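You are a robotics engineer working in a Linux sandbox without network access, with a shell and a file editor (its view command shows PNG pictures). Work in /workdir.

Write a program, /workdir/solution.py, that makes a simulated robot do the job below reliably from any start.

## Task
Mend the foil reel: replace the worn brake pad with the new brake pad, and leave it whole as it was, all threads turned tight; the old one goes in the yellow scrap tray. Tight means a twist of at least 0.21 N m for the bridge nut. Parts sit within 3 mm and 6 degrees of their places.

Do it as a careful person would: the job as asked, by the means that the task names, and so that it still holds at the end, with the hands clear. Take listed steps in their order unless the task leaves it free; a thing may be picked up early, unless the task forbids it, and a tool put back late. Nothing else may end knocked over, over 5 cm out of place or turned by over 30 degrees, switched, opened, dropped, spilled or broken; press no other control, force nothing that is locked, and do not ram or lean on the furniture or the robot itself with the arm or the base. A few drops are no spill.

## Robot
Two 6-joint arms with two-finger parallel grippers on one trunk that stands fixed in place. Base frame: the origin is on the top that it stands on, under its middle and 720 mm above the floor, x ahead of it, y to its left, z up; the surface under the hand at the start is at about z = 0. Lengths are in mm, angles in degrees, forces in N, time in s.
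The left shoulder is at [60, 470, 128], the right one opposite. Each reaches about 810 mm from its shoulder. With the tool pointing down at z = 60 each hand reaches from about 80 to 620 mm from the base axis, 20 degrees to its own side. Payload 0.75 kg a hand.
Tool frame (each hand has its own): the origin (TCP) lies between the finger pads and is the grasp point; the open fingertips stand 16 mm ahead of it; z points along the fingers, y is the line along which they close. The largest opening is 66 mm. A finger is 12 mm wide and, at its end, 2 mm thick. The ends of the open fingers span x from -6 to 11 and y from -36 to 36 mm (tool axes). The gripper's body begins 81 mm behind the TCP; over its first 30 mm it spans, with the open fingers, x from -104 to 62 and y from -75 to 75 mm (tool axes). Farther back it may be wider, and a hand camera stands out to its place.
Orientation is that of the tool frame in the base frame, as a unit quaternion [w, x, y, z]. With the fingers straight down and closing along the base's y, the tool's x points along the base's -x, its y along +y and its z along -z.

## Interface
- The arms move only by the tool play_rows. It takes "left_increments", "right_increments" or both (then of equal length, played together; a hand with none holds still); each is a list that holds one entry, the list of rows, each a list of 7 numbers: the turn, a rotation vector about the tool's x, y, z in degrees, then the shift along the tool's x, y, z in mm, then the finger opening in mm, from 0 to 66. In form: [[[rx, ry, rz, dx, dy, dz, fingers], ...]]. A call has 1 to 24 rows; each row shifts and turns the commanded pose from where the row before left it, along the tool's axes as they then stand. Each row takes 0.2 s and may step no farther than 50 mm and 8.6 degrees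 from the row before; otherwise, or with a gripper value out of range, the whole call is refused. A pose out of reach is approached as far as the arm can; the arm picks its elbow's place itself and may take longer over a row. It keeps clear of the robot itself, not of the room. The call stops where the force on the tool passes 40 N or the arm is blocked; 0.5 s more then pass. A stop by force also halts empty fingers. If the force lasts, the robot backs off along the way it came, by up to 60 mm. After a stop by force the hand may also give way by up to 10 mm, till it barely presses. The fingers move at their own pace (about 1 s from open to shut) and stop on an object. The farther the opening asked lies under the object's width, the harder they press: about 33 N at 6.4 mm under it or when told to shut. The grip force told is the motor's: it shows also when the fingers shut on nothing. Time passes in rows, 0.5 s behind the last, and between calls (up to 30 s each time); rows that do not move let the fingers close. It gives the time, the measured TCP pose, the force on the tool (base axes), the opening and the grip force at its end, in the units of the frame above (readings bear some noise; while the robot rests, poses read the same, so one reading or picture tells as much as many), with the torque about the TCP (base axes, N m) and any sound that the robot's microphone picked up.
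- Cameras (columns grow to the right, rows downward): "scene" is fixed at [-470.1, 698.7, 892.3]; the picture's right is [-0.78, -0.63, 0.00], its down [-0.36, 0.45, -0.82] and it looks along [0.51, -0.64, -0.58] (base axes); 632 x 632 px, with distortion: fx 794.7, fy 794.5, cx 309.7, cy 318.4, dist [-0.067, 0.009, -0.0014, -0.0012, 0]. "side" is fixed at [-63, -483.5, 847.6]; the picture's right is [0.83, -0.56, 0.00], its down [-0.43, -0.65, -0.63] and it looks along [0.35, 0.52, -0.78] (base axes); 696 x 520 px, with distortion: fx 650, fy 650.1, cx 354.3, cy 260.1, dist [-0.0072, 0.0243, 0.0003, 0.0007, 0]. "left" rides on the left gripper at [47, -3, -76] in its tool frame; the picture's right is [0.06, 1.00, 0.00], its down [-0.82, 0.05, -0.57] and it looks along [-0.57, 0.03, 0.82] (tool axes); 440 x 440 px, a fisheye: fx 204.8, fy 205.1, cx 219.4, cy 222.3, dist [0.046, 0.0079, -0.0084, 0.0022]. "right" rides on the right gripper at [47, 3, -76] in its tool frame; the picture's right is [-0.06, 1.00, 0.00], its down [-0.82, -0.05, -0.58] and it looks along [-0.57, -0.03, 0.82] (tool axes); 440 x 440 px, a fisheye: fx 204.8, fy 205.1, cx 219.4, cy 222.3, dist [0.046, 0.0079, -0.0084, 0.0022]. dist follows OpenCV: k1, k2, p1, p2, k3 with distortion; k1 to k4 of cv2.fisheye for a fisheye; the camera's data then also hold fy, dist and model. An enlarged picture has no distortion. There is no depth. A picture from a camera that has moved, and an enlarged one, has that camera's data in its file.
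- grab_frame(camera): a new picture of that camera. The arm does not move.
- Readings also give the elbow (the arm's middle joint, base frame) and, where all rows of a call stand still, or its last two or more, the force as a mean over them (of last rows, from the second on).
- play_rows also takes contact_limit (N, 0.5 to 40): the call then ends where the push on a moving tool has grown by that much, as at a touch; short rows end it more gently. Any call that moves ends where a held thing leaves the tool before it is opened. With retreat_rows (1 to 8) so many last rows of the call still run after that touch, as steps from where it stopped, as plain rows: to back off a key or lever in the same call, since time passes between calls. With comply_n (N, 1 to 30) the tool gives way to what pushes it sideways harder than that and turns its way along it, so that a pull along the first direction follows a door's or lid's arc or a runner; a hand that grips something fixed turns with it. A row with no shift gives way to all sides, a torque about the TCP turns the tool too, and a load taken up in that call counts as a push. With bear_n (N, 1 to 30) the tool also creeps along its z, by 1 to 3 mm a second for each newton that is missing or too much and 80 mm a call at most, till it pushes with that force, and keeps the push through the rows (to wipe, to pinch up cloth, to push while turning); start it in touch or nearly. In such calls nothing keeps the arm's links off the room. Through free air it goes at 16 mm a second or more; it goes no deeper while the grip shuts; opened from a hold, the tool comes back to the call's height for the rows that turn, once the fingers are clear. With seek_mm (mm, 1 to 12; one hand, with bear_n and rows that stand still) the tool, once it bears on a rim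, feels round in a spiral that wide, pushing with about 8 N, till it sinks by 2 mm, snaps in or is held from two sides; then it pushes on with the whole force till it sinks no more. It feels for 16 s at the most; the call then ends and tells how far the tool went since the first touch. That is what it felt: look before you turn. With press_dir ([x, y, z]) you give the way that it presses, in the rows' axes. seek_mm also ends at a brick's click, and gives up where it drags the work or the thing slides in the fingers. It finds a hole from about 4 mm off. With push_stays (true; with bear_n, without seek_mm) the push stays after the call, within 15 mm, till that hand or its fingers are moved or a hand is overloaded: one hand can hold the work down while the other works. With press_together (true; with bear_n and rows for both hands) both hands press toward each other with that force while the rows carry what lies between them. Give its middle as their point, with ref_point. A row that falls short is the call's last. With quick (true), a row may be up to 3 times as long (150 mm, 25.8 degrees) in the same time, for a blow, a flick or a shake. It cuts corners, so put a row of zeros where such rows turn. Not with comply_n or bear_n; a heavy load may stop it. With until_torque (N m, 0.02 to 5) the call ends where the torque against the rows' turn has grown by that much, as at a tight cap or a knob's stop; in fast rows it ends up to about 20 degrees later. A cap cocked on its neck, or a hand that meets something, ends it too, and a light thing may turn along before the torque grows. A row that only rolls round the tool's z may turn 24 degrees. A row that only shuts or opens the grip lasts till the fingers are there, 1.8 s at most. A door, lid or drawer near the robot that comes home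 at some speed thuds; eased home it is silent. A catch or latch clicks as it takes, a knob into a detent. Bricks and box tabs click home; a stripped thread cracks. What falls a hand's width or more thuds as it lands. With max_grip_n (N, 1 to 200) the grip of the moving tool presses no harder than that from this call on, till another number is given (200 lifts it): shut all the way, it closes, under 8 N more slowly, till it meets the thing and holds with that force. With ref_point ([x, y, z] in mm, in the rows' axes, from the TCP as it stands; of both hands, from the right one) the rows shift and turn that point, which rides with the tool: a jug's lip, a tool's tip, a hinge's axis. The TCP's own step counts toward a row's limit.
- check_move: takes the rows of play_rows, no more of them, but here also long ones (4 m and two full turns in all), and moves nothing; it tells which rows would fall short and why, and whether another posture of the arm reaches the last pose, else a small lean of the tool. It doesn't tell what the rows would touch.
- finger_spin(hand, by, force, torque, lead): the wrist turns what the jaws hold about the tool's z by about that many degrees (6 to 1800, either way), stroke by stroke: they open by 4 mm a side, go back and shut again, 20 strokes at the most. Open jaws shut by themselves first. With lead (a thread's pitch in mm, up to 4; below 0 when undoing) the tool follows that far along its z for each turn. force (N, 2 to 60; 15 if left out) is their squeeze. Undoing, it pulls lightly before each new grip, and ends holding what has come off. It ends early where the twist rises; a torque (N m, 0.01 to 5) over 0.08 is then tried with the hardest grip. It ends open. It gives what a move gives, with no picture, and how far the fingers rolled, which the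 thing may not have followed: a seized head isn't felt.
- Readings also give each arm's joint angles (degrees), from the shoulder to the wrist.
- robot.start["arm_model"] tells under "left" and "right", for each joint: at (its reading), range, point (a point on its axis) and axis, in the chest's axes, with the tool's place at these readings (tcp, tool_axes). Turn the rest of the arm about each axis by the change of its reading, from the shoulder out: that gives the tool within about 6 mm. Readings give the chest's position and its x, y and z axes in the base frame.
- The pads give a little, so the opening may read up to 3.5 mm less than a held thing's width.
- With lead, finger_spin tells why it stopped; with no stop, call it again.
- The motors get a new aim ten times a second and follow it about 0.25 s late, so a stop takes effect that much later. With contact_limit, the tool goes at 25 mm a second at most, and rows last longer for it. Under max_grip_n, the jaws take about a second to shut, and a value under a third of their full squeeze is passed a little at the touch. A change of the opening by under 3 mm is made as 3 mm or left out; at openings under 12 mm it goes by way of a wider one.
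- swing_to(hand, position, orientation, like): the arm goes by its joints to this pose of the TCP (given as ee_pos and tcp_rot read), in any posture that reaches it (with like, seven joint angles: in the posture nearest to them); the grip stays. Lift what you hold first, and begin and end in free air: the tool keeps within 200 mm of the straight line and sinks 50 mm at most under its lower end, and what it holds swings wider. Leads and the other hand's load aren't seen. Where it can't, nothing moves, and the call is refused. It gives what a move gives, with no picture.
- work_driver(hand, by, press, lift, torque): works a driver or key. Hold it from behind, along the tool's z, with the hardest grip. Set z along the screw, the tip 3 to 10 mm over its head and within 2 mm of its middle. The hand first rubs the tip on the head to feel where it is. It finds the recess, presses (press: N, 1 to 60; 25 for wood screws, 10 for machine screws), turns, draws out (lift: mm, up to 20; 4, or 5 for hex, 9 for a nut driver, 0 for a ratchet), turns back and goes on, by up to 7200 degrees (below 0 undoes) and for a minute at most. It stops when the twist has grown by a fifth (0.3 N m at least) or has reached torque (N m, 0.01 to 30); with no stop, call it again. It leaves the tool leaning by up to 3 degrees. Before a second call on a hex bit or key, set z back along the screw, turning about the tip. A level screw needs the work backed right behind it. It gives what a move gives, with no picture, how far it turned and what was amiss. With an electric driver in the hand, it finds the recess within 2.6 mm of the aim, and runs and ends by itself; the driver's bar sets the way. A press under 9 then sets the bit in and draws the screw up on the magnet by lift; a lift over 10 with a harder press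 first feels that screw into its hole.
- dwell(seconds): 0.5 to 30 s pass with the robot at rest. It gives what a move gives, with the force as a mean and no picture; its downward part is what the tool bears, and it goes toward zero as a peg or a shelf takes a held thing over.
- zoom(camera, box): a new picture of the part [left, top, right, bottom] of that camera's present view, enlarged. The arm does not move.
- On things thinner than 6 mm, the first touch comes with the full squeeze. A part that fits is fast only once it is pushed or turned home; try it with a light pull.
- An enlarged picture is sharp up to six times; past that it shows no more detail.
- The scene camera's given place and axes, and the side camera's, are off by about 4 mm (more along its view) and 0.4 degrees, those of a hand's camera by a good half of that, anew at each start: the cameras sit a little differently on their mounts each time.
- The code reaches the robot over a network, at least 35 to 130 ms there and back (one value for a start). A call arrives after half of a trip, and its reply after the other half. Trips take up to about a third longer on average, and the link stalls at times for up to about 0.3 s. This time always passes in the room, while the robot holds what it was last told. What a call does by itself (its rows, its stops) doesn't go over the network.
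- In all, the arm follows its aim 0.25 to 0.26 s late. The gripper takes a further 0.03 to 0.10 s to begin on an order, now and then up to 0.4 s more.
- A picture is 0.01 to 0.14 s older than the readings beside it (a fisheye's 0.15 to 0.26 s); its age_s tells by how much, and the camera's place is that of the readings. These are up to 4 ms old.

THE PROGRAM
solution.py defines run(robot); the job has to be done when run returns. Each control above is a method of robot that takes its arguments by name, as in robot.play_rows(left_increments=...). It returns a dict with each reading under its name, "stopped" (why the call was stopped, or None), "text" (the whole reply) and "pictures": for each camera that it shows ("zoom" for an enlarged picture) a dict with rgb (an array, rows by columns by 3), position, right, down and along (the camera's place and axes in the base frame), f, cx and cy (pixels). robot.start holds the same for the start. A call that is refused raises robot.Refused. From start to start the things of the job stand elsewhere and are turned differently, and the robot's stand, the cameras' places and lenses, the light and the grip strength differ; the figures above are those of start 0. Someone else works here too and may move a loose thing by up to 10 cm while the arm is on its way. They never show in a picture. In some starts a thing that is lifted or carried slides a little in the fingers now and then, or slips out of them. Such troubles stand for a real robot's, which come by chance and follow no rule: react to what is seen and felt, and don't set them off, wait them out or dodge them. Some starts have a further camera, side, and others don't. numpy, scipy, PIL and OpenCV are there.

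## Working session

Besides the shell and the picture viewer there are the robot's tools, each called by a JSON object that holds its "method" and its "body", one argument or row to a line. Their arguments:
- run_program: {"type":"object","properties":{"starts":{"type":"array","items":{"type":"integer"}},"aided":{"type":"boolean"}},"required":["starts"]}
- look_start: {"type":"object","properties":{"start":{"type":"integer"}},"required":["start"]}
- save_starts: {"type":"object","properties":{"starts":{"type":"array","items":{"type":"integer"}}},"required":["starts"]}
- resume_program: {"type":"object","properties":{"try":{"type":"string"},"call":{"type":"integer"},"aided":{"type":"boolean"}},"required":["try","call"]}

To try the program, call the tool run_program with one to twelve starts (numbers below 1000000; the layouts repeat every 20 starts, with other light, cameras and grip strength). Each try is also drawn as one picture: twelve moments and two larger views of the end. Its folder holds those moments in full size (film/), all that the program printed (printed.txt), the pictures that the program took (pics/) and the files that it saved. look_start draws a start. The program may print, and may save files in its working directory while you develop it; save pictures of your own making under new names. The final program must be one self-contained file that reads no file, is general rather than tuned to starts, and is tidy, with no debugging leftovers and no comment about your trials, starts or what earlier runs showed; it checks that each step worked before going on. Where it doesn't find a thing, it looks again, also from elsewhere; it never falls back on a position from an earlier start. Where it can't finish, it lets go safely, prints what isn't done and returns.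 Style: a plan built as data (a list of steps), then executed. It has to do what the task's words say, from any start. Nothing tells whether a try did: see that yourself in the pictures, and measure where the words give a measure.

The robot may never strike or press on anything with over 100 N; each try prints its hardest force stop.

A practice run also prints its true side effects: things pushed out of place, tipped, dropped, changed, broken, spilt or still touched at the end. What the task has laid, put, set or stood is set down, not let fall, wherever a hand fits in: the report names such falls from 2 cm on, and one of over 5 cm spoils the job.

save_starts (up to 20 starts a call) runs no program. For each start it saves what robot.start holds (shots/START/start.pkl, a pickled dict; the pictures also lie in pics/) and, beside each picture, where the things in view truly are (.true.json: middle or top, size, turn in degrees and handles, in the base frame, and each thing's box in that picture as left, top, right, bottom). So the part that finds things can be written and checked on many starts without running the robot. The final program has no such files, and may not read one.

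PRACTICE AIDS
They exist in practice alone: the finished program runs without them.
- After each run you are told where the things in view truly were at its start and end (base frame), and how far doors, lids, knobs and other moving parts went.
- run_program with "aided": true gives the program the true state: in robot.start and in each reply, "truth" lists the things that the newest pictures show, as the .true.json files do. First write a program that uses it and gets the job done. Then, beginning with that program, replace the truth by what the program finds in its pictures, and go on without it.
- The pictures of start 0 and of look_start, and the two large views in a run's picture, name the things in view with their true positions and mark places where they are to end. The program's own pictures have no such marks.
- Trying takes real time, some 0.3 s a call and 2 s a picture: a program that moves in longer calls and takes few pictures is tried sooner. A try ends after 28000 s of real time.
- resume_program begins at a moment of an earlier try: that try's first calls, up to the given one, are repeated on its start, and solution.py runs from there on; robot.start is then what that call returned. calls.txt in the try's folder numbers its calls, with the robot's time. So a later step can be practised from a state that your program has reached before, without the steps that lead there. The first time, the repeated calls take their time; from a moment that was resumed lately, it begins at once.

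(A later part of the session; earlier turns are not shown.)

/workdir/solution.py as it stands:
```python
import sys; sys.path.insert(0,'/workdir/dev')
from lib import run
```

{"method": "run_program", "body": {
  "starts": [130,133,136,137],
  "aided": true
}}

```text
start 130: the program ran to its end; ended at 2273 s after 911 calls; force stops 0; side effects: none; picture: runs/026_start130/film.png
truly, at the start (base frame, mm): new brake pad middle [371.0, 192.0, 5.0], turned 148.0 degrees; reel hub middle [180.0, -50.0, 54.0], turned -90.0 degrees; narrow foil roll middle [180.0, -50.0, 57.0], turned -90.0 degrees; reel flange middle [180.0, -50.0, 89.0], turned -90.0 degrees; brake spring middle [180.0, -50.0, 104.0], turned -90.0 degrees; bridge bar middle [180.0, -50.0, 117.0], turned -90.0 degrees; bridge nut middle [180.0, 30.0, 129.0], turned -90.0 degrees; bridge nut middle [180.0, -130.0, 129.0], turned -90.0 degrees; worn brake pad middle [180.0, -50.0, 23.0], turned -90.0 degrees; yellow scrap tray top [85.0, -253.0, 4.0], turned -80.0 degrees; leaflet middle [422.0, -143.0, 133.0], turned -83.0 degrees; yellow scrap tray middle [85.0, -253.0, 14.0], turned -80.0 degrees
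truly, at the end (base frame, mm): new brake pad middle [371.0, 192.0, 5.0], turned 148.0 degrees; reel hub middle [180.0, -50.0, 54.0], turned -90.0 degrees; narrow foil roll middle [180.0, -50.0, 57.0], turned -90.0 degrees; reel flange middle [180.0, -50.0, 89.0], turned -90.0 degrees; brake spring middle [157.0, -18.0, 19.0], turned -154.0 degrees; bridge bar middle [256.0, -341.0, 5.0], turned 119.0 degrees; bridge nut middle [176.0, 139.0, 7.0], turned -165.0 degrees; bridge nut middle [129.0, -180.0, 7.0], turned -47.0 degrees; worn brake pad middle [180.0, -50.0, 23.0], turned -90.0 degrees; yellow scrap tray top [76.0, -253.0, 4.0], turned -74.0 degrees; yellow scrap tray middle [76.0, -253.0, 14.0], turned -74.0 degrees; leaflet middle [422.0, -143.0, 133.0], turned -83.0 degrees
TEST drop left nut 30 T[([180.0, 30.0, 136.0], -15.0, 0), ([180.0, -130.0, 129.0], -90.0, 0)]
bring left nut table: test drop
bring left nut table: the left arm was stopped in row 5 (left hand): the held thing left the tool
bring left nut table: the left arm was stopped in row 5 (left hand): the held thing left the tool
TEST drop right nut 45 T[([176.0, 139.0, 7.0], -165.0, 0), ([129.0, -180.0, 7.0], -47.0, 0)]
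bring right nut table: test drop
bring right nut table: the right nut is nowhere to be seen
bring right nut table: the right nut is nowhere to be seen
TEST drop bridge bar 40 T[([180.0, -50.0, 117.0], -90.0, 0)]
bring bridge bar table: test drop
TEST drop spring 45 T[([157.0, -18.0, 19.0], -154.0, 90)]
bring spring table: test drop
bring spring table: the spring is nowhere to be seen
bring spring table: the spring is nowhere to be seen
bring spring table: the spring is nowhere to be seen
bring spring table: the spring is nowhere to be seen
bring spring table: the spring is nowhere to be seen
bring spring table: the spring is nowhere to be seen
bring spring table: the spring is nowhere to be seen
Not done: bring spring table; bring flange table; bring foil roll table; bring hub table; bring worn pad tray; bring new pad reel; bring hub reel; bring foil roll reel; bring flange reel; bring spring reel; bring bridge bar reel; bring left nut reel; tighten left nut; bring right nut reel; tighten right nut; rest

start 133: the program ran to its end; ended at 428 s after 179 calls; force stops 0; side effects: fr nut0 on the floor; picture: runs/026_start133/film.png
truly, at the start (base frame, mm): new brake pad middle [163.0, 259.0, 5.0], turned -61.0 degrees; reel hub middle [180.0, 50.0, 54.0], turned -90.0 degrees; narrow foil roll middle [180.0, 50.0, 57.0], turned -90.0 degrees; reel flange middle [180.0, 50.0, 89.0], turned -90.0 degrees; bridge bar middle [180.0, 50.0, 117.0], turned -90.0 degrees; bridge nut middle [180.0, 130.0, 129.0], turned -90.0 degrees; bridge nut middle [180.0, -30.0, 129.0], turned -90.0 degrees; worn brake pad middle [180.0, 50.0, 23.0], turned -90.0 degrees; yellow scrap tray top [112.0, -161.0, 4.0], turned -83.0 degrees
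truly, at the end (base frame, mm): new brake pad middle [163.0, 259.0, 5.0], turned -61.0 degrees; reel hub middle [180.0, 50.0, 54.0], turned -90.0 degrees; narrow foil roll middle [180.0, 50.0, 57.0], turned -90.0 degrees; reel flange middle [180.0, 50.0, 89.0], turned -90.0 degrees; bridge bar middle [180.0, 50.0, 117.0], turned -90.0 degrees; bridge nut middle [180.0, -30.0, 129.0], turned -90.0 degrees; worn brake pad middle [180.0, 50.0, 23.0], turned -90.0 degrees; yellow scrap tray top [112.0, -161.0, 4.0], turned -83.0 degrees; yellow scrap tray middle [112.0, -161.0, 14.0], turned -83.0 degrees; leaflet middle [431.0, -54.0, 133.0], turned -97.0 degrees
TEST drop left nut 30 T[([-155.0, 1068.0, 14.0], 91.0, 90), ([180.0, -30.0, 129.0], -90.0, 0)]
bring left nut table: test drop
bring left nut table: the left nut is nowhere to be seen
bring left nut table: there is no way to bring the left nut to the table
bring left nut table: there is no way to bring the left nut to the table
bring left nut table: there is no way to bring the left nut to the table
bring left nut table: there is no way to bring the left nut to the table
bring left nut table: there is no way to bring the left nut to the table
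bring left nut table: there is no way to bring the left nut to the table
Not done: bring left nut table; bring right nut table; bring bridge bar table; bring spring table; bring flange table; bring foil roll table; bring hub table; bring worn pad tray; bring new pad reel; bring hub reel; bring foil roll reel; bring flange reel; bring spring reel; bring bridge bar reel; bring left nut reel; tighten left nut; bring right nut reel; tighten right nut; rest

start 136: the program ran to its end; ended at 441 s after 179 calls; force stops 0; side effects: fr nut0 on the floor; picture: runs/026_start136/film.png
truly, at the start (base frame, mm): new brake pad middle [194.0, 254.0, 5.0], turned -7.0 degrees; reel hub middle [180.0, 50.0, 54.0], turned -90.0 degrees; narrow foil roll middle [180.0, 50.0, 57.0], turned -90.0 degrees; reel flange middle [180.0, 50.0, 89.0], turned -90.0 degrees; brake spring middle [180.0, 50.0, 104.0], turned -90.0 degrees; bridge bar middle [180.0, 50.0, 117.0], turned -90.0 degrees; bridge nut middle [180.0, 130.0, 129.0], turned -90.0 degrees; bridge nut middle [180.0, -30.0, 129.0], turned -90.0 degrees; yellow scrap tray top [135.0, -164.0, 4.0], turned -95.0 degrees; leaflet middle [410.0, 82.0, 133.0], turned -83.0 degrees
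truly, at the end (base frame, mm): new brake pad middle [194.0, 254.0, 5.0], turned -7.0 degrees; reel hub middle [180.0, 50.0, 54.0], turned -90.0 degrees; narrow foil roll middle [180.0, 50.0, 57.0], turned -90.0 degrees; reel flange middle [180.0, 50.0, 89.0], turned -90.0 degrees; brake spring middle [180.0, 50.0, 104.0], turned -90.0 degrees; bridge bar middle [180.0, 50.0, 117.0], turned -90.0 degrees; bridge nut middle [180.0, -30.0, 129.0], turned -90.0 degrees; worn brake pad middle [180.0, 50.0, 23.0], turned -90.0 degrees; yellow scrap tray top [135.0, -164.0, 4.0], turned -95.0 degrees; yellow scrap tray middle [135.0, -164.0, 14.0], turned -95.0 degrees; leaflet middle [410.0, 82.0, 133.0], turned -83.0 degrees
TEST drop left nut 30 T[([-429.0, 94.0, -691.0], -6.0, 90), ([180.0, -30.0, 129.0], -90.0, 0)]
bring left nut table: test drop
bring left nut table: the left nut is nowhere to be seen
bring left nut table: there is no way to bring the left nut to the table
bring left nut table: there is no way to bring the left nut to the table
bring left nut table: there is no way to bring the left nut to the table
bring left nut table: there is no way to bring the left nut to the table
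bring left nut table: there is no way to bring the left nut to the table
bring left nut table: there is no way to bring the left nut to the table
Not done: bring left nut table; bring right nut table; bring bridge bar table; bring spring table; bring flange table; bring foil roll table; bring hub table; bring worn pad tray; bring new pad reel; bring hub reel; bring foil roll reel; bring flange reel; bring spring reel; bring bridge bar reel; bring left nut reel; tighten left nut; bring right nut reel; tighten right nut; rest

start 137: the program ran to its end; ended at 670 s after 355 calls; force stops 0; side effects: none; picture: runs/026_start137/film.png
truly, at the start (base frame, mm): new brake pad middle [191.0, 138.0, 5.0], turned -93.0 degrees; reel hub middle [180.0, -50.0, 54.0], turned -90.0 degrees; narrow foil roll middle [180.0, -50.0, 57.0], turned -90.0 degrees; reel flange middle [180.0, -50.0, 89.0], turned -90.0 degrees; brake spring middle [180.0, -50.0, 104.0], turned -90.0 degrees; bridge bar middle [180.0, -50.0, 117.0], turned -90.0 degrees; bridge nut middle [180.0, 30.0, 129.0], turned -90.0 degrees; bridge nut middle [180.0, -130.0, 129.0], turned -90.0 degrees; worn brake pad middle [180.0, -50.0, 23.0], turned -90.0 degrees; yellow scrap tray top [63.0, -271.0, 4.0], turned -50.0 degrees; leaflet middle [416.0, -133.0, 133.0], turned -74.0 degrees; yellow scrap tray middle [63.0, -271.0, 14.0], turned -50.0 degrees
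truly, at the end (base frame, mm): new brake pad middle [197.0, 137.0, 5.0], turned -100.0 degrees; reel hub middle [179.0, -50.0, 54.0], turned -87.0 degrees; narrow foil roll middle [220.0, 267.0, 25.0], turned -90.0 degrees; reel flange middle [321.0, 166.0, 7.0], turned -90.0 degrees; brake spring middle [282.0, -332.0, 8.0], turned -87.0 degrees; bridge bar middle [65.0, -42.0, 5.0], turned -87.0 degrees; bridge nut middle [133.0, 182.0, 7.0], turned -61.0 degrees; bridge nut middle [221.0, -253.0, 7.0], turned -21.0 degrees; worn brake pad middle [180.0, -50.0, 23.0], turned -90.0 degrees; yellow scrap tray top [60.0, -275.0, 4.0], turned -51.0 degrees; yellow scrap tray middle [60.0, -275.0, 14.0], turned -51.0 degrees; leaflet middle [416.0, -133.0, 133.0], turned -74.0 degrees
TEST drop left nut 30 T[([133.0, 182.0, 7.0], -61.0, 180), ([180.0, -130.0, 129.0], -90.0, 0)]
bring left nut table: test drop
TEST drop right nut 45 T[([133.0, 182.0, 7.0], -61.0, 180), ([35.0, -297.0, 11.0], 19.0, 0)]
bring right nut table: test drop
TEST drop bridge bar 40 T[([65.0, -42.0, 5.0], -87.0, 0)]
bring bridge bar table: test drop
TEST drop spring 45 T[([179.0, -50.0, 104.0], -92.0, 0)]
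bring spring table: test drop
TEST drop flange 55 T[([180.0, -50.0, 89.0], -91.0, 0)]
bring flange table: test drop
stopped as asked cpu 78
```

```bash
cd /workdir; awk '/TEST drop left/,/===== 2/' runs/026_start130/log.txt | cut -c1-200 | sed -E 's/, \(\[180.0, -130.0, 129.0\], -90.0, 0\)//' | head -50; awk '/TEST drop right/,/===== 3/' runs/026_start130/log.txt | sed -E 's/ T\[.*\]//' | cut -c1-130 | awk 'NR<45 || /PRINT|take|put/'
```

```text
#75 PRINT TEST drop left nut 30 T[([180.0, 30.0, 136.0], -15.0, 0)]
#75 PRINT bring left nut table: test drop
#84 learn left [-0.4 -0.4 0.4 -0.0 0.0 -0.1] sup 0.68 n 314
#84 tip left nut [-0.5 -0.1 2.6 -0.3 -2.8 0.0] T[([180.0, 30.0, 136.0], -15.0, 0)] sup 0.77 n 68
#84 sweep left nut left 320 0.00 [73.7 19.7 74.5 0.1 88.0 -162.4] [73.7 19.7 74.4 0.2 88.0 157.6]
#84 way 2 1 [4, 3] [27.8, 9.8]
#87 learn left [0.3 -0.2 -0.6 0.1 0.0 -0.0] sup 0.72 n 194
#87 tip left nut [0.2 -0.5 0.9 2.0 1.8 -0.0] T[([180.0, 30.0, 136.0], -15.0, 0)] sup 0.70 n 72
#95 clamp left nut 26.60 32.50
#96 PRINT bring left nut table: the left arm was stopped in row 5 (left hand): the held thing left the tool
#98 sweep left nut left 310 0.00 [73.7 19.8 74.4 0.1 88.0 -152.4] [73.7 19.8 74.4 0.2 88.0 157.6]
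#98 way 1 1 [2, 1] [5.7, 9.7]
#100 learn left [0.4 -0.1 0.1 0.1 0.0 0.0] sup 0.70 n 249
#100 tip left nut [0.0 -0.2 1.0 0.9 1.0 -0.0] T[([180.0, 30.0, 136.0], -14.0, 0)] sup 0.73 n 71
#107 clamp left nut 26.90 27.40
#108 PRINT bring left nut table: the left arm was stopped in row 5 (left hand): the held thing left the tool
#110 sweep left nut left 300 0.00 [73.7 19.8 74.3 0.1 88.1 -142.4] [73.7 19.9 74.3 0.2 88.1 157.6]
#110 way 2 1 [3, 2] [7.6, 9.8]
#112 learn left [0.2 -0.1 -0.0 0.1 0.0 0.0] sup 0.71 n 227
#112 tip left nut [0.1 -0.3 1.1 0.7 1.3 -0.0] T[([180.0, 30.0, 136.0], -14.0, 0)] sup 0.78 n 72
#119 clamp left nut 26.20 32.40
#120 turn 300 True 299.34 129.50 [-0.2 -0.0 0.3 -0.1 0.3 0.0] 26.20 -0.05 [0.9, -6.2, 0.0] T[([180.0, 30.0, 137.0], -75.0, 0)]
#121 pull 10 11.23
#123 load left nut [0.6 0.1 0.2 0.0 -1.3 0.0] [184.9 30.0 151.3 0.9 -0.7 89.7] T[([180.0, 31.0, 158.0], -75.0, 1)] sup 0.70 n 60
#123 put left nut table left 2.95 0 [180.0 140.0 0.0 0.0 0.0 0.0] 0.00 [68.5 4.8 111.9 1.6 66.1 61.5]
#123 way 1 1 [1, 1] [12.2, 28.8]
#125 load left nut [0.2 -0.0 -0.8 0.0 2.2 -0.0] [181.0 138.8 72.7 -0.7 2.0 -0.2] T[([177.0, 140.0, 79.0], -165.0, 2)] sup 0.67 n 60
#128 sink 0.00 3 [0.0 -0.4 0.6 0.0 -0.4 0.1] [0.5, 1.3, 10.7]
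#132 sight left nut [-1.7 -1.5 2.6 0.0 -0.1 0.0] [178.3 138.5 2.6 0.0 -0.1 0.0] T[([176.0, 139.0, 7.0], -165.0, 0)] sup 0.68 n 72
#132 ===== 2 ('bring', 'right nut', 'table') t 242.20 73.60 cpu 39.69
#183 PRINT TEST drop right nut 45
#183 PRINT bring right nut table: test drop
#193 learn right [-0.3 -0.2 0.3 -0.2 -0.0 0.1] sup 0.63 n 315
#193 tip right nut [-1.0 -0.1 -2.5 0.2 -1.7 0.0] sup 0.31 n 68
#193 search right nut 4 False 0.40 [116.1 -189.6 4.0 0.0 0.0 -0.1]
#193 way 2 1 [2, 1] [31.8, 16.7]
#195 search right nut 1 True 0.30 [132.5 -182.6 0.0 0.0 0.0 -0.1]
#195 search right nut 1 True 0.35 [95.4 -194.8 13.5 -82.8 59.4 82.8]
#195 search right nut 4 False 0.41 [52.6 -323.3 0.0 0.0 0.0 0.2]
#197 search right nut 1 True 0.30 [52.4 -304.9 4.0 0.0 0.0 0.0]
#197 search right nut 1 True 0.35 [30.2 -303.2 17.5 -4.9 89.9 4.9]
#202 search right nut 3 False 0.39 [53.0 -90.2 0.0 0.0 0.0 0.0]
#205 search right nut 1 True 0.09 [34.5 -63.8 0.0 0.0 0.0 0.0]
#205 search right nut 1 True 0.18 [46.6 -69.1 13.5 -106.9 34.3 106.9]
#205 search right nut 3 False 0.41 [76.3 -327.5 0.0 0.0 0.0 0.0]
#207 search right nut 1 True 0.27 [90.4 -323.1 0.0 0.0 0.0 0.0]
#207 search right nut 1 True 0.36 [60.0 -322.1 17.5 -80.0 61.7 80.0]
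#211 search right nut 4 False 0.40 [296.6 -27.7 0.0 0.0 0.0 -0.2]
#213 search right nut 1 True 0.16 [306.7 -49.4 0.0 0.0 0.0 -0.0]
#213 search right nut 1 True 0.21 [319.0 -56.5 13.5 -115.3 22.3 115.3]
#213 search right nut 4 False 0.38 [196.6 40.8 7.5 0.0 0.0 0.1]
#216 search right nut 1 True 0.27 [218.3 50.6 7.5 0.0 0.0 0.0]
#216 search right nut 1 True 0.32 [205.3 45.4 13.5 -71.0 68.2 71.0]
#220 search right nut 5 False 0.32 [53.9 -197.5 0.0 0.0 0.0 -0.1]
#223 search right nut 1 True 0.27 [29.8 -217.3 0.0 0.0 0.0 0.0]
#223 search right nut 1 True 0.28 [67.1 -202.9 17.5 -84.6 57.9 84.6]
#223 search right nut 5 False 0.43 [334.1 -272.2 0.0 0.0 0.0 0.1]
#225 search right nut 1 True 0.22 [348.0 -293.0 0.0 0.0 0.0 -0.1]
#225 search right nut 1 True 0.42 [340.2 -287.7 13.5 -3.4 90.0 3.4]
#229 search right nut 5 False 0.39 [87.1 -184.3 0.0 0.0 0.0 0.1]
#231 search right nut 1 True 0.30 [102.4 -200.0 4.0 0.0 0.0 0.0]
#231 search right nut 1 True 0.34 [88.0 -197.2 13.5 -83.2 59.1 83.2]
#231 search right nut 5 False 0.41 [40.6 -362.2 0.0 0.0 0.0 0.1]
#231 way 1 1 [2, 1] [38.1, 10.8]
#233 search right nut 1 True 0.15 [67.3 -380.6 0.0 0.0 0.0 0.0]
#233 search right nut 1 True 0.22 [39.0 -369.4 13.5 -73.9 66.2 73.9]
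#238 search right nut 5 False 0.40 [82.7 -53.5 0.0 0.0 0.0 0.0]
#239 way 1 1 [2, 1] [70.7, 22.1]
#241 search right nut 1 True 0.14 [98.5 -68.6 0.0 0.0 0.0 -0.0]
#241 search right nut 1 True 0.24 [56.5 -30.3 13.5 -126.4 1.9 126.4]
#241 search right nut 5 False 0.44 [119.4 -312.1 0.0 0.0 0.0 0.0]
#243 search right nut 1 True 0.24 [99.8 -324.6 0.0 0.0 0.0 -0.0]
#243 search right nut 1 True 0.26 [104.7 -319.8 17.5 -80.8 61.0 80.8]
#247 search right nut 5 False 0.35 [181.1 -92.5 7.5 0.0 0.0 0.1]
#287 PRINT bring right nut table: the right nut is nowhere to be seen
#392 PRINT bring right nut table: the right nut is nowhere to be seen
```

```bash
cd /workdir; awk '/TEST drop spring/,/nowhere/' runs/026_start130/log.txt | sed -E 's/ T\[.*\]//' | cut -c1-130 | head -40; for s in 133 136; do awk '/TEST drop/,/no way/' runs/026_start$s/log.txt | sed -E 's/ T\[.*\]//' | cut -c1-130 | tail -8; done; awk '/TEST drop left/,/===== 5/' runs/026_start137/log.txt | grep -v "turn\|clamp\|learn" | sed -E 's/ T\[.*\]//' | cut -c1-130
```

```text
#465 PRINT TEST drop spring 45
#465 PRINT bring spring table: test drop
#476 learn right [-0.3 -0.6 0.0 -0.1 0.1 -0.1] sup 0.74 n 537
#476 tip spring [1.1 -0.1 2.0 0.3 2.0 -0.0] sup 0.06 n 57
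#476 search spring 4 False 0.38 [158.6 -13.9 7.5 0.0 0.0 0.0]
#476 way 1 1 [1, 1] [47.5, 7.3]
#478 search spring 1 True 0.05 [140.4 -12.7 7.5 0.0 0.0 -0.0]
#478 search spring 1 True 0.04 [128.5 -4.9 9.0 -35.4 84.9 35.4]
#478 search spring 4 False 0.21 [99.9 -195.2 4.0 0.0 0.0 -0.1]
#478 way 1 1 [1, 14] [10.8, 72.5]
#483 search spring 3 False 0.15 [167.1 -27.7 7.5 0.0 0.0 0.0]
#483 search spring 3 False 0.15 [167.1 -27.7 7.5 0.0 0.0 -0.0]
#488 search spring 4 False 0.16 [166.9 -27.4 7.5 0.0 0.0 0.1]
#488 search spring 4 False 0.21 [97.0 -196.2 0.0 0.0 0.0 -0.0]
#493 search spring 5 False 0.15 [166.9 -27.4 7.5 0.0 0.0 0.1]
#493 search spring 5 False 0.20 [96.2 -196.1 0.0 0.0 0.0 -0.1]
#498 search spring 5 False 0.16 [167.1 -27.4 7.5 0.0 0.0 -0.1]
#498 search spring 5 False 0.21 [97.7 -196.2 0.0 0.0 0.0 -0.1]
#503 search spring 5 False 0.15 [167.0 -27.7 7.5 0.0 0.0 0.0]
#503 search spring 5 False 0.20 [96.9 -196.8 0.0 0.0 0.0 0.0]
#508 search spring 5 False 0.16 [167.3 -27.3 7.5 0.0 0.0 -0.1]
#508 search spring 5 False 0.21 [97.1 -196.1 0.0 0.0 0.0 -0.0]
#514 search spring 5 False 0.19 [167.1 -28.1 7.5 0.0 0.0 -0.1]
#514 search spring 5 False 0.24 [104.2 -188.6 0.0 0.0 0.0 0.1]
#521 search spring 5 False 0.21 [167.2 -27.7 7.5 0.0 0.0 -0.1]
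#521 search spring 5 False 0.22 [98.4 -196.8 0.0 0.0 0.0 -0.0]
#527 search spring 5 False 0.22 [167.0 -27.3 7.5 0.0 0.0 0.0]
#527 search spring 5 False 0.22 [167.2 -27.5 7.5 0.0 0.0 -0.0]
#532 search spring 5 False 0.16 [167.0 -27.2 7.5 0.0 0.0 0.1]
#532 search spring 5 False 0.22 [100.7 -197.6 4.0 0.0 0.0 0.0]
#532 PRINT bring spring table: the spring is nowhere to be seen
#168 PRINT bring left nut table: the left nut is nowhere to be seen
#176 learn left [-0.0 0.2 0.4 0.1 0.0 0.0] sup 0.72 n 286
#176 tip left nut [-0.8 1.0 -0.8 -1.0 -1.1 0.0] sup 0.22 n 69
#176 search left nut 4 False 0.43 [166.5 79.7 7.5 0.0 0.0 -0.1]
#176 way 1 1 [1, 1] [28.9, 11.2]
#178 search left nut 1 True 0.49 [144.2 55.4 7.5 0.0 0.0 0.0]
#178 search left nut 1 True 0.59 [140.5 57.2 21.0 -0.3 90.0 0.3]
#178 PRINT bring left nut table: there is no way to bring the left nut to the table
#172 tip left nut [-1.3 -0.3 -3.4 0.3 -1.5 0.0] sup 0.17 n 69
#172 search left nut 4 False 0.37 [181.0 -1.5 7.5 0.0 0.0 -0.1]
#175 search left nut 1 True 0.19 [204.0 -24.8 7.5 0.0 0.0 -0.0]
#175 search left nut 1 True 0.30 [173.1 -29.7 21.0 -3.2 90.0 3.2]
#175 search left nut 4 False 0.35 [165.8 77.9 7.5 0.0 0.0 -0.1]
#178 search left nut 1 True 0.46 [144.0 50.4 7.5 0.0 0.0 0.1]
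#178 search left nut 1 True 0.55 [140.7 52.8 21.0 -0.7 90.0 0.7]
#178 PRINT bring left nut table: there is no way to bring the left nut to the table
#114 PRINT TEST drop left nut 30
#114 PRINT bring left nut table: test drop
#123 tip left nut [-1.1 0.3 -3.5 -0.3 -0.9 -0.0] sup 0.23 n 69
#123 search left nut 4 False 0.45 [176.5 -105.2 7.5 0.0 0.0 -0.0]
#126 search left nut 1 True 0.24 [165.3 -131.5 7.5 0.0 0.0 -0.0]
#126 search left nut 1 True 0.38 [171.2 -131.2 21.0 -0.3 90.0 0.3]
#126 search left nut 4 False 0.69 [131.3 176.8 0.0 0.0 0.0 0.0]
#129 search left nut 1 True 0.77 [131.6 175.4 0.0 0.0 0.0 -0.0]
#129 search left nut 1 True 0.34 [129.7 174.9 13.5 -10.9 89.5 10.9]
#129 ===== 2 ('bring', 'right nut', 'table') t 326.70 323.70 cpu 45.42
#129 sweep right nut right 330 0.00 [69.8 1.0 99.8 0.8 80.3 165.9] [69.8 1.0 99.8 0.7 80.3 -164.1]
#133 tip right nut [0.4 0.2 0.0 0.0 0.4 -0.0] sup 0.73 n 36
#170 pull 10 9.90
#174 PRINT TEST drop right nut 45
#174 PRINT bring right nut table: test drop
#184 tip right nut [-1.5 0.1 -1.4 -0.1 -2.6 -0.0] sup 0.40 n 69
#184 search right nut 4 False 0.47 [56.4 -214.2 4.0 0.0 0.0 -0.0]
#186 search right nut 1 True 0.33 [74.8 -212.4 0.0 0.0 0.0 -0.0]
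#186 search right nut 1 True 0.45 [70.6 -213.1 13.5 -32.2 85.8 32.2]
#186 search right nut 4 False 0.55 [34.3 -300.3 4.0 0.0 0.0 -0.0]
#188 search right nut 1 True 0.57 [33.8 -303.7 4.0 0.0 0.0 0.1]
#188 search right nut 1 True 0.41 [22.6 -312.4 17.5 -29.2 86.5 29.2]
#188 take right nut right 23.08 -140 -139.95 32.00 [74.6 -9.5 134.8 18.5 83.4 -156.3]
#188 way 1 1 [8, 2] [7.1, 20.9]
#191 sight right nut [0.3 0.4 1.9 -0.3 0.2 0.0] [34.1 -303.3 5.9 -0.3 0.2 0.1] sup 0.48 n 73
#193 sight right nut [-0.9 -0.9 -1.8 0.7 0.1 -0.0] [33.2 -304.2 4.0 0.4 0.3 0.1] sup 0.46 n 74
#198 at [0.2 0.7 0.1 0.3 0.0 0.1]
#201 load right nut [0.0 0.3 0.7 -0.3 0.3 -0.0] [32.6 -303.8 69.7 0.7 0.7 -0.3] sup 0.56 n 63
#201 put right nut table right 5.83 -40 [220.0 -260.0 0.0 0.0 0.0 -40.0] -180.00 [37.5 7.1 114.6 19.7 85.7 -152.8]
#203 load right nut [-0.0 -0.0 -0.1 0.1 -0.2 -0.0] [217.6 -261.1 68.3 -0.0 0.6 -40.1] sup 0.58 n 64
#205 sink 0.00 3 [-0.7 0.5 0.2 0.4 0.4 0.3] [2.8, -1.4, 13.3]
#209 sight right nut [6.7 0.7 -0.8 -0.3 -0.3 -0.0] [226.7 -259.3 -0.8 -0.2 -0.4 -40.0] sup 0.40 n 73
#209 ===== 3 ('bring', 'bridge bar', 'table') t 331.90 471.90 cpu 57.16
#209 take bridge bar right 13.63 0 89.91 0.00 [73.4 15.9 80.3 0.8 85.0 -20.5]
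#210 way 2 1 [2, 1] [40.9, 25.8]
#220 at [0.3 0.2 -1.3 -0.0 -0.0 0.3]
#225 PRINT TEST drop bridge bar 40
#225 PRINT bring bridge bar table: test drop
#234 tip bridge bar [0.4 -1.0 0.2 -0.1 -0.6 0.1] sup 0.41 n 125
#234 search bridge bar 4 False 0.85 [63.3 -49.1 0.0 0.0 0.0 2.7]
#236 search bridge bar 1 True 0.85 [63.4 -48.1 0.0 0.0 0.0 2.7]
#236 ===== 4 ('bring', 'spring', 'table') t 331.90 508.10 cpu 65.47
#236 take spring right 11.43 0 -0.09 0.00 [73.1 15.7 80.2 0.9 85.4 69.1]
#244 at [0.3 0.4 -1.6 0.1 0.0 0.2]
#249 PRINT TEST drop spring 45
#249 PRINT bring spring table: test drop
#259 tip spring [-0.5 0.4 0.4 -0.6 -1.0 -0.0] sup 0.79 n 41
#259 take spring right 11.59 0 -0.09 0.00 [73.1 15.7 80.0 0.8 85.6 69.2]
#268 at [0.4 -0.9 1.1 0.1 0.2 -0.2]
#271 load spring [0.7 0.0 -1.3 -0.0 -0.5 -0.0] [177.6 -56.8 148.4 0.2 -0.6 -0.3] sup 0.66 n 53
#271 put spring table right 7.93 0 [280.0 -340.0 0.0 0.0 0.0 0.0] 0.00 [30.6 -10.9 129.4 1.2 63.2 26.5]
#273 load spring [0.2 0.1 -0.2 -0.0 -0.2 -0.0] [273.8 -338.5 73.2 1.0 -1.0 0.4] sup 0.62 n 53
#277 sink 0.00 3 [1.2 0.8 0.2 0.0 0.1 0.2] [-3.4, -2.7, 18.4]
#281 sight spring [1.1 1.0 -1.7 0.1 -0.4 0.0] [281.1 -339.0 -1.7 0.1 -0.4 0.0] sup 0.74 n 64
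#281 ===== 5 ('bring', 'flange', 'table') t 331.90 556.70 cpu 69.41
```

```bash
cd /workdir; ls; ls dev dev/src; wc -l dev/src/*; cat dev/build.py
```

```text
dev
lay.py
pics
runs
shots
solution.py
start0
dev:
__pycache__
ba.py
bias.py
build.py
cal1.pkl
cal1.py
cal2.pkl
cal2.py
cal3.py
cal4.py
cal5.py
drop.py
ed.py
fing.py
fing2.py
fing3.py
h.py
handpic.py
handpic2.py
k0.py
lf.py
lib.py
lib_old.py
m0.py
mounts.pkl
plot.py
pm.py
s1.py
s2.py
s3.py
seq.py
src
src_022
src_023
src_old
sv.py
tail.py
tp.py
tq.py
tr.py
tri.py
ts.py
v0.py
w1.py
x1.py

dev/src:
a_geo.py
b_see.py
c_models.py
d_arm.py
e_plan.py
f_job.py
  183 dev/src/a_geo.py
  259 dev/src/b_see.py
  193 dev/src/c_models.py
  313 dev/src/d_arm.py
  231 dev/src/e_plan.py
  485 dev/src/f_job.py
 1664 total
"""build.py [final] [resume=PATH] [stop=N] [patch=CODE]"""
import glob,sys,re
src=''.join(open(f).read() for f in sorted(glob.glob('/workdir/dev/src/*.py')))
o=dict(a.split('=',1) for a in sys.argv[1:] if '=' in a)
dev=src+open('/workdir/dev/tail.py').read()+f"\nRESUME={o.get('resume')!r}\nSTOP={o.get('stop')}\nPATCH={o.get('patch','')!r}\n"
open('/workdir/dev/lib.py','w').write(dev)
if 'final' in sys.argv:
    open('/workdir/solution.py','w').write(''.join(l for l in src.splitlines(True) if not l.rstrip().endswith('#D')))
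elif 'lib' not in sys.argv:
    open('/workdir/solution.py','w').write("import sys; sys.path.insert(0,'/workdir/dev')\nfrom lib import run\n")
```

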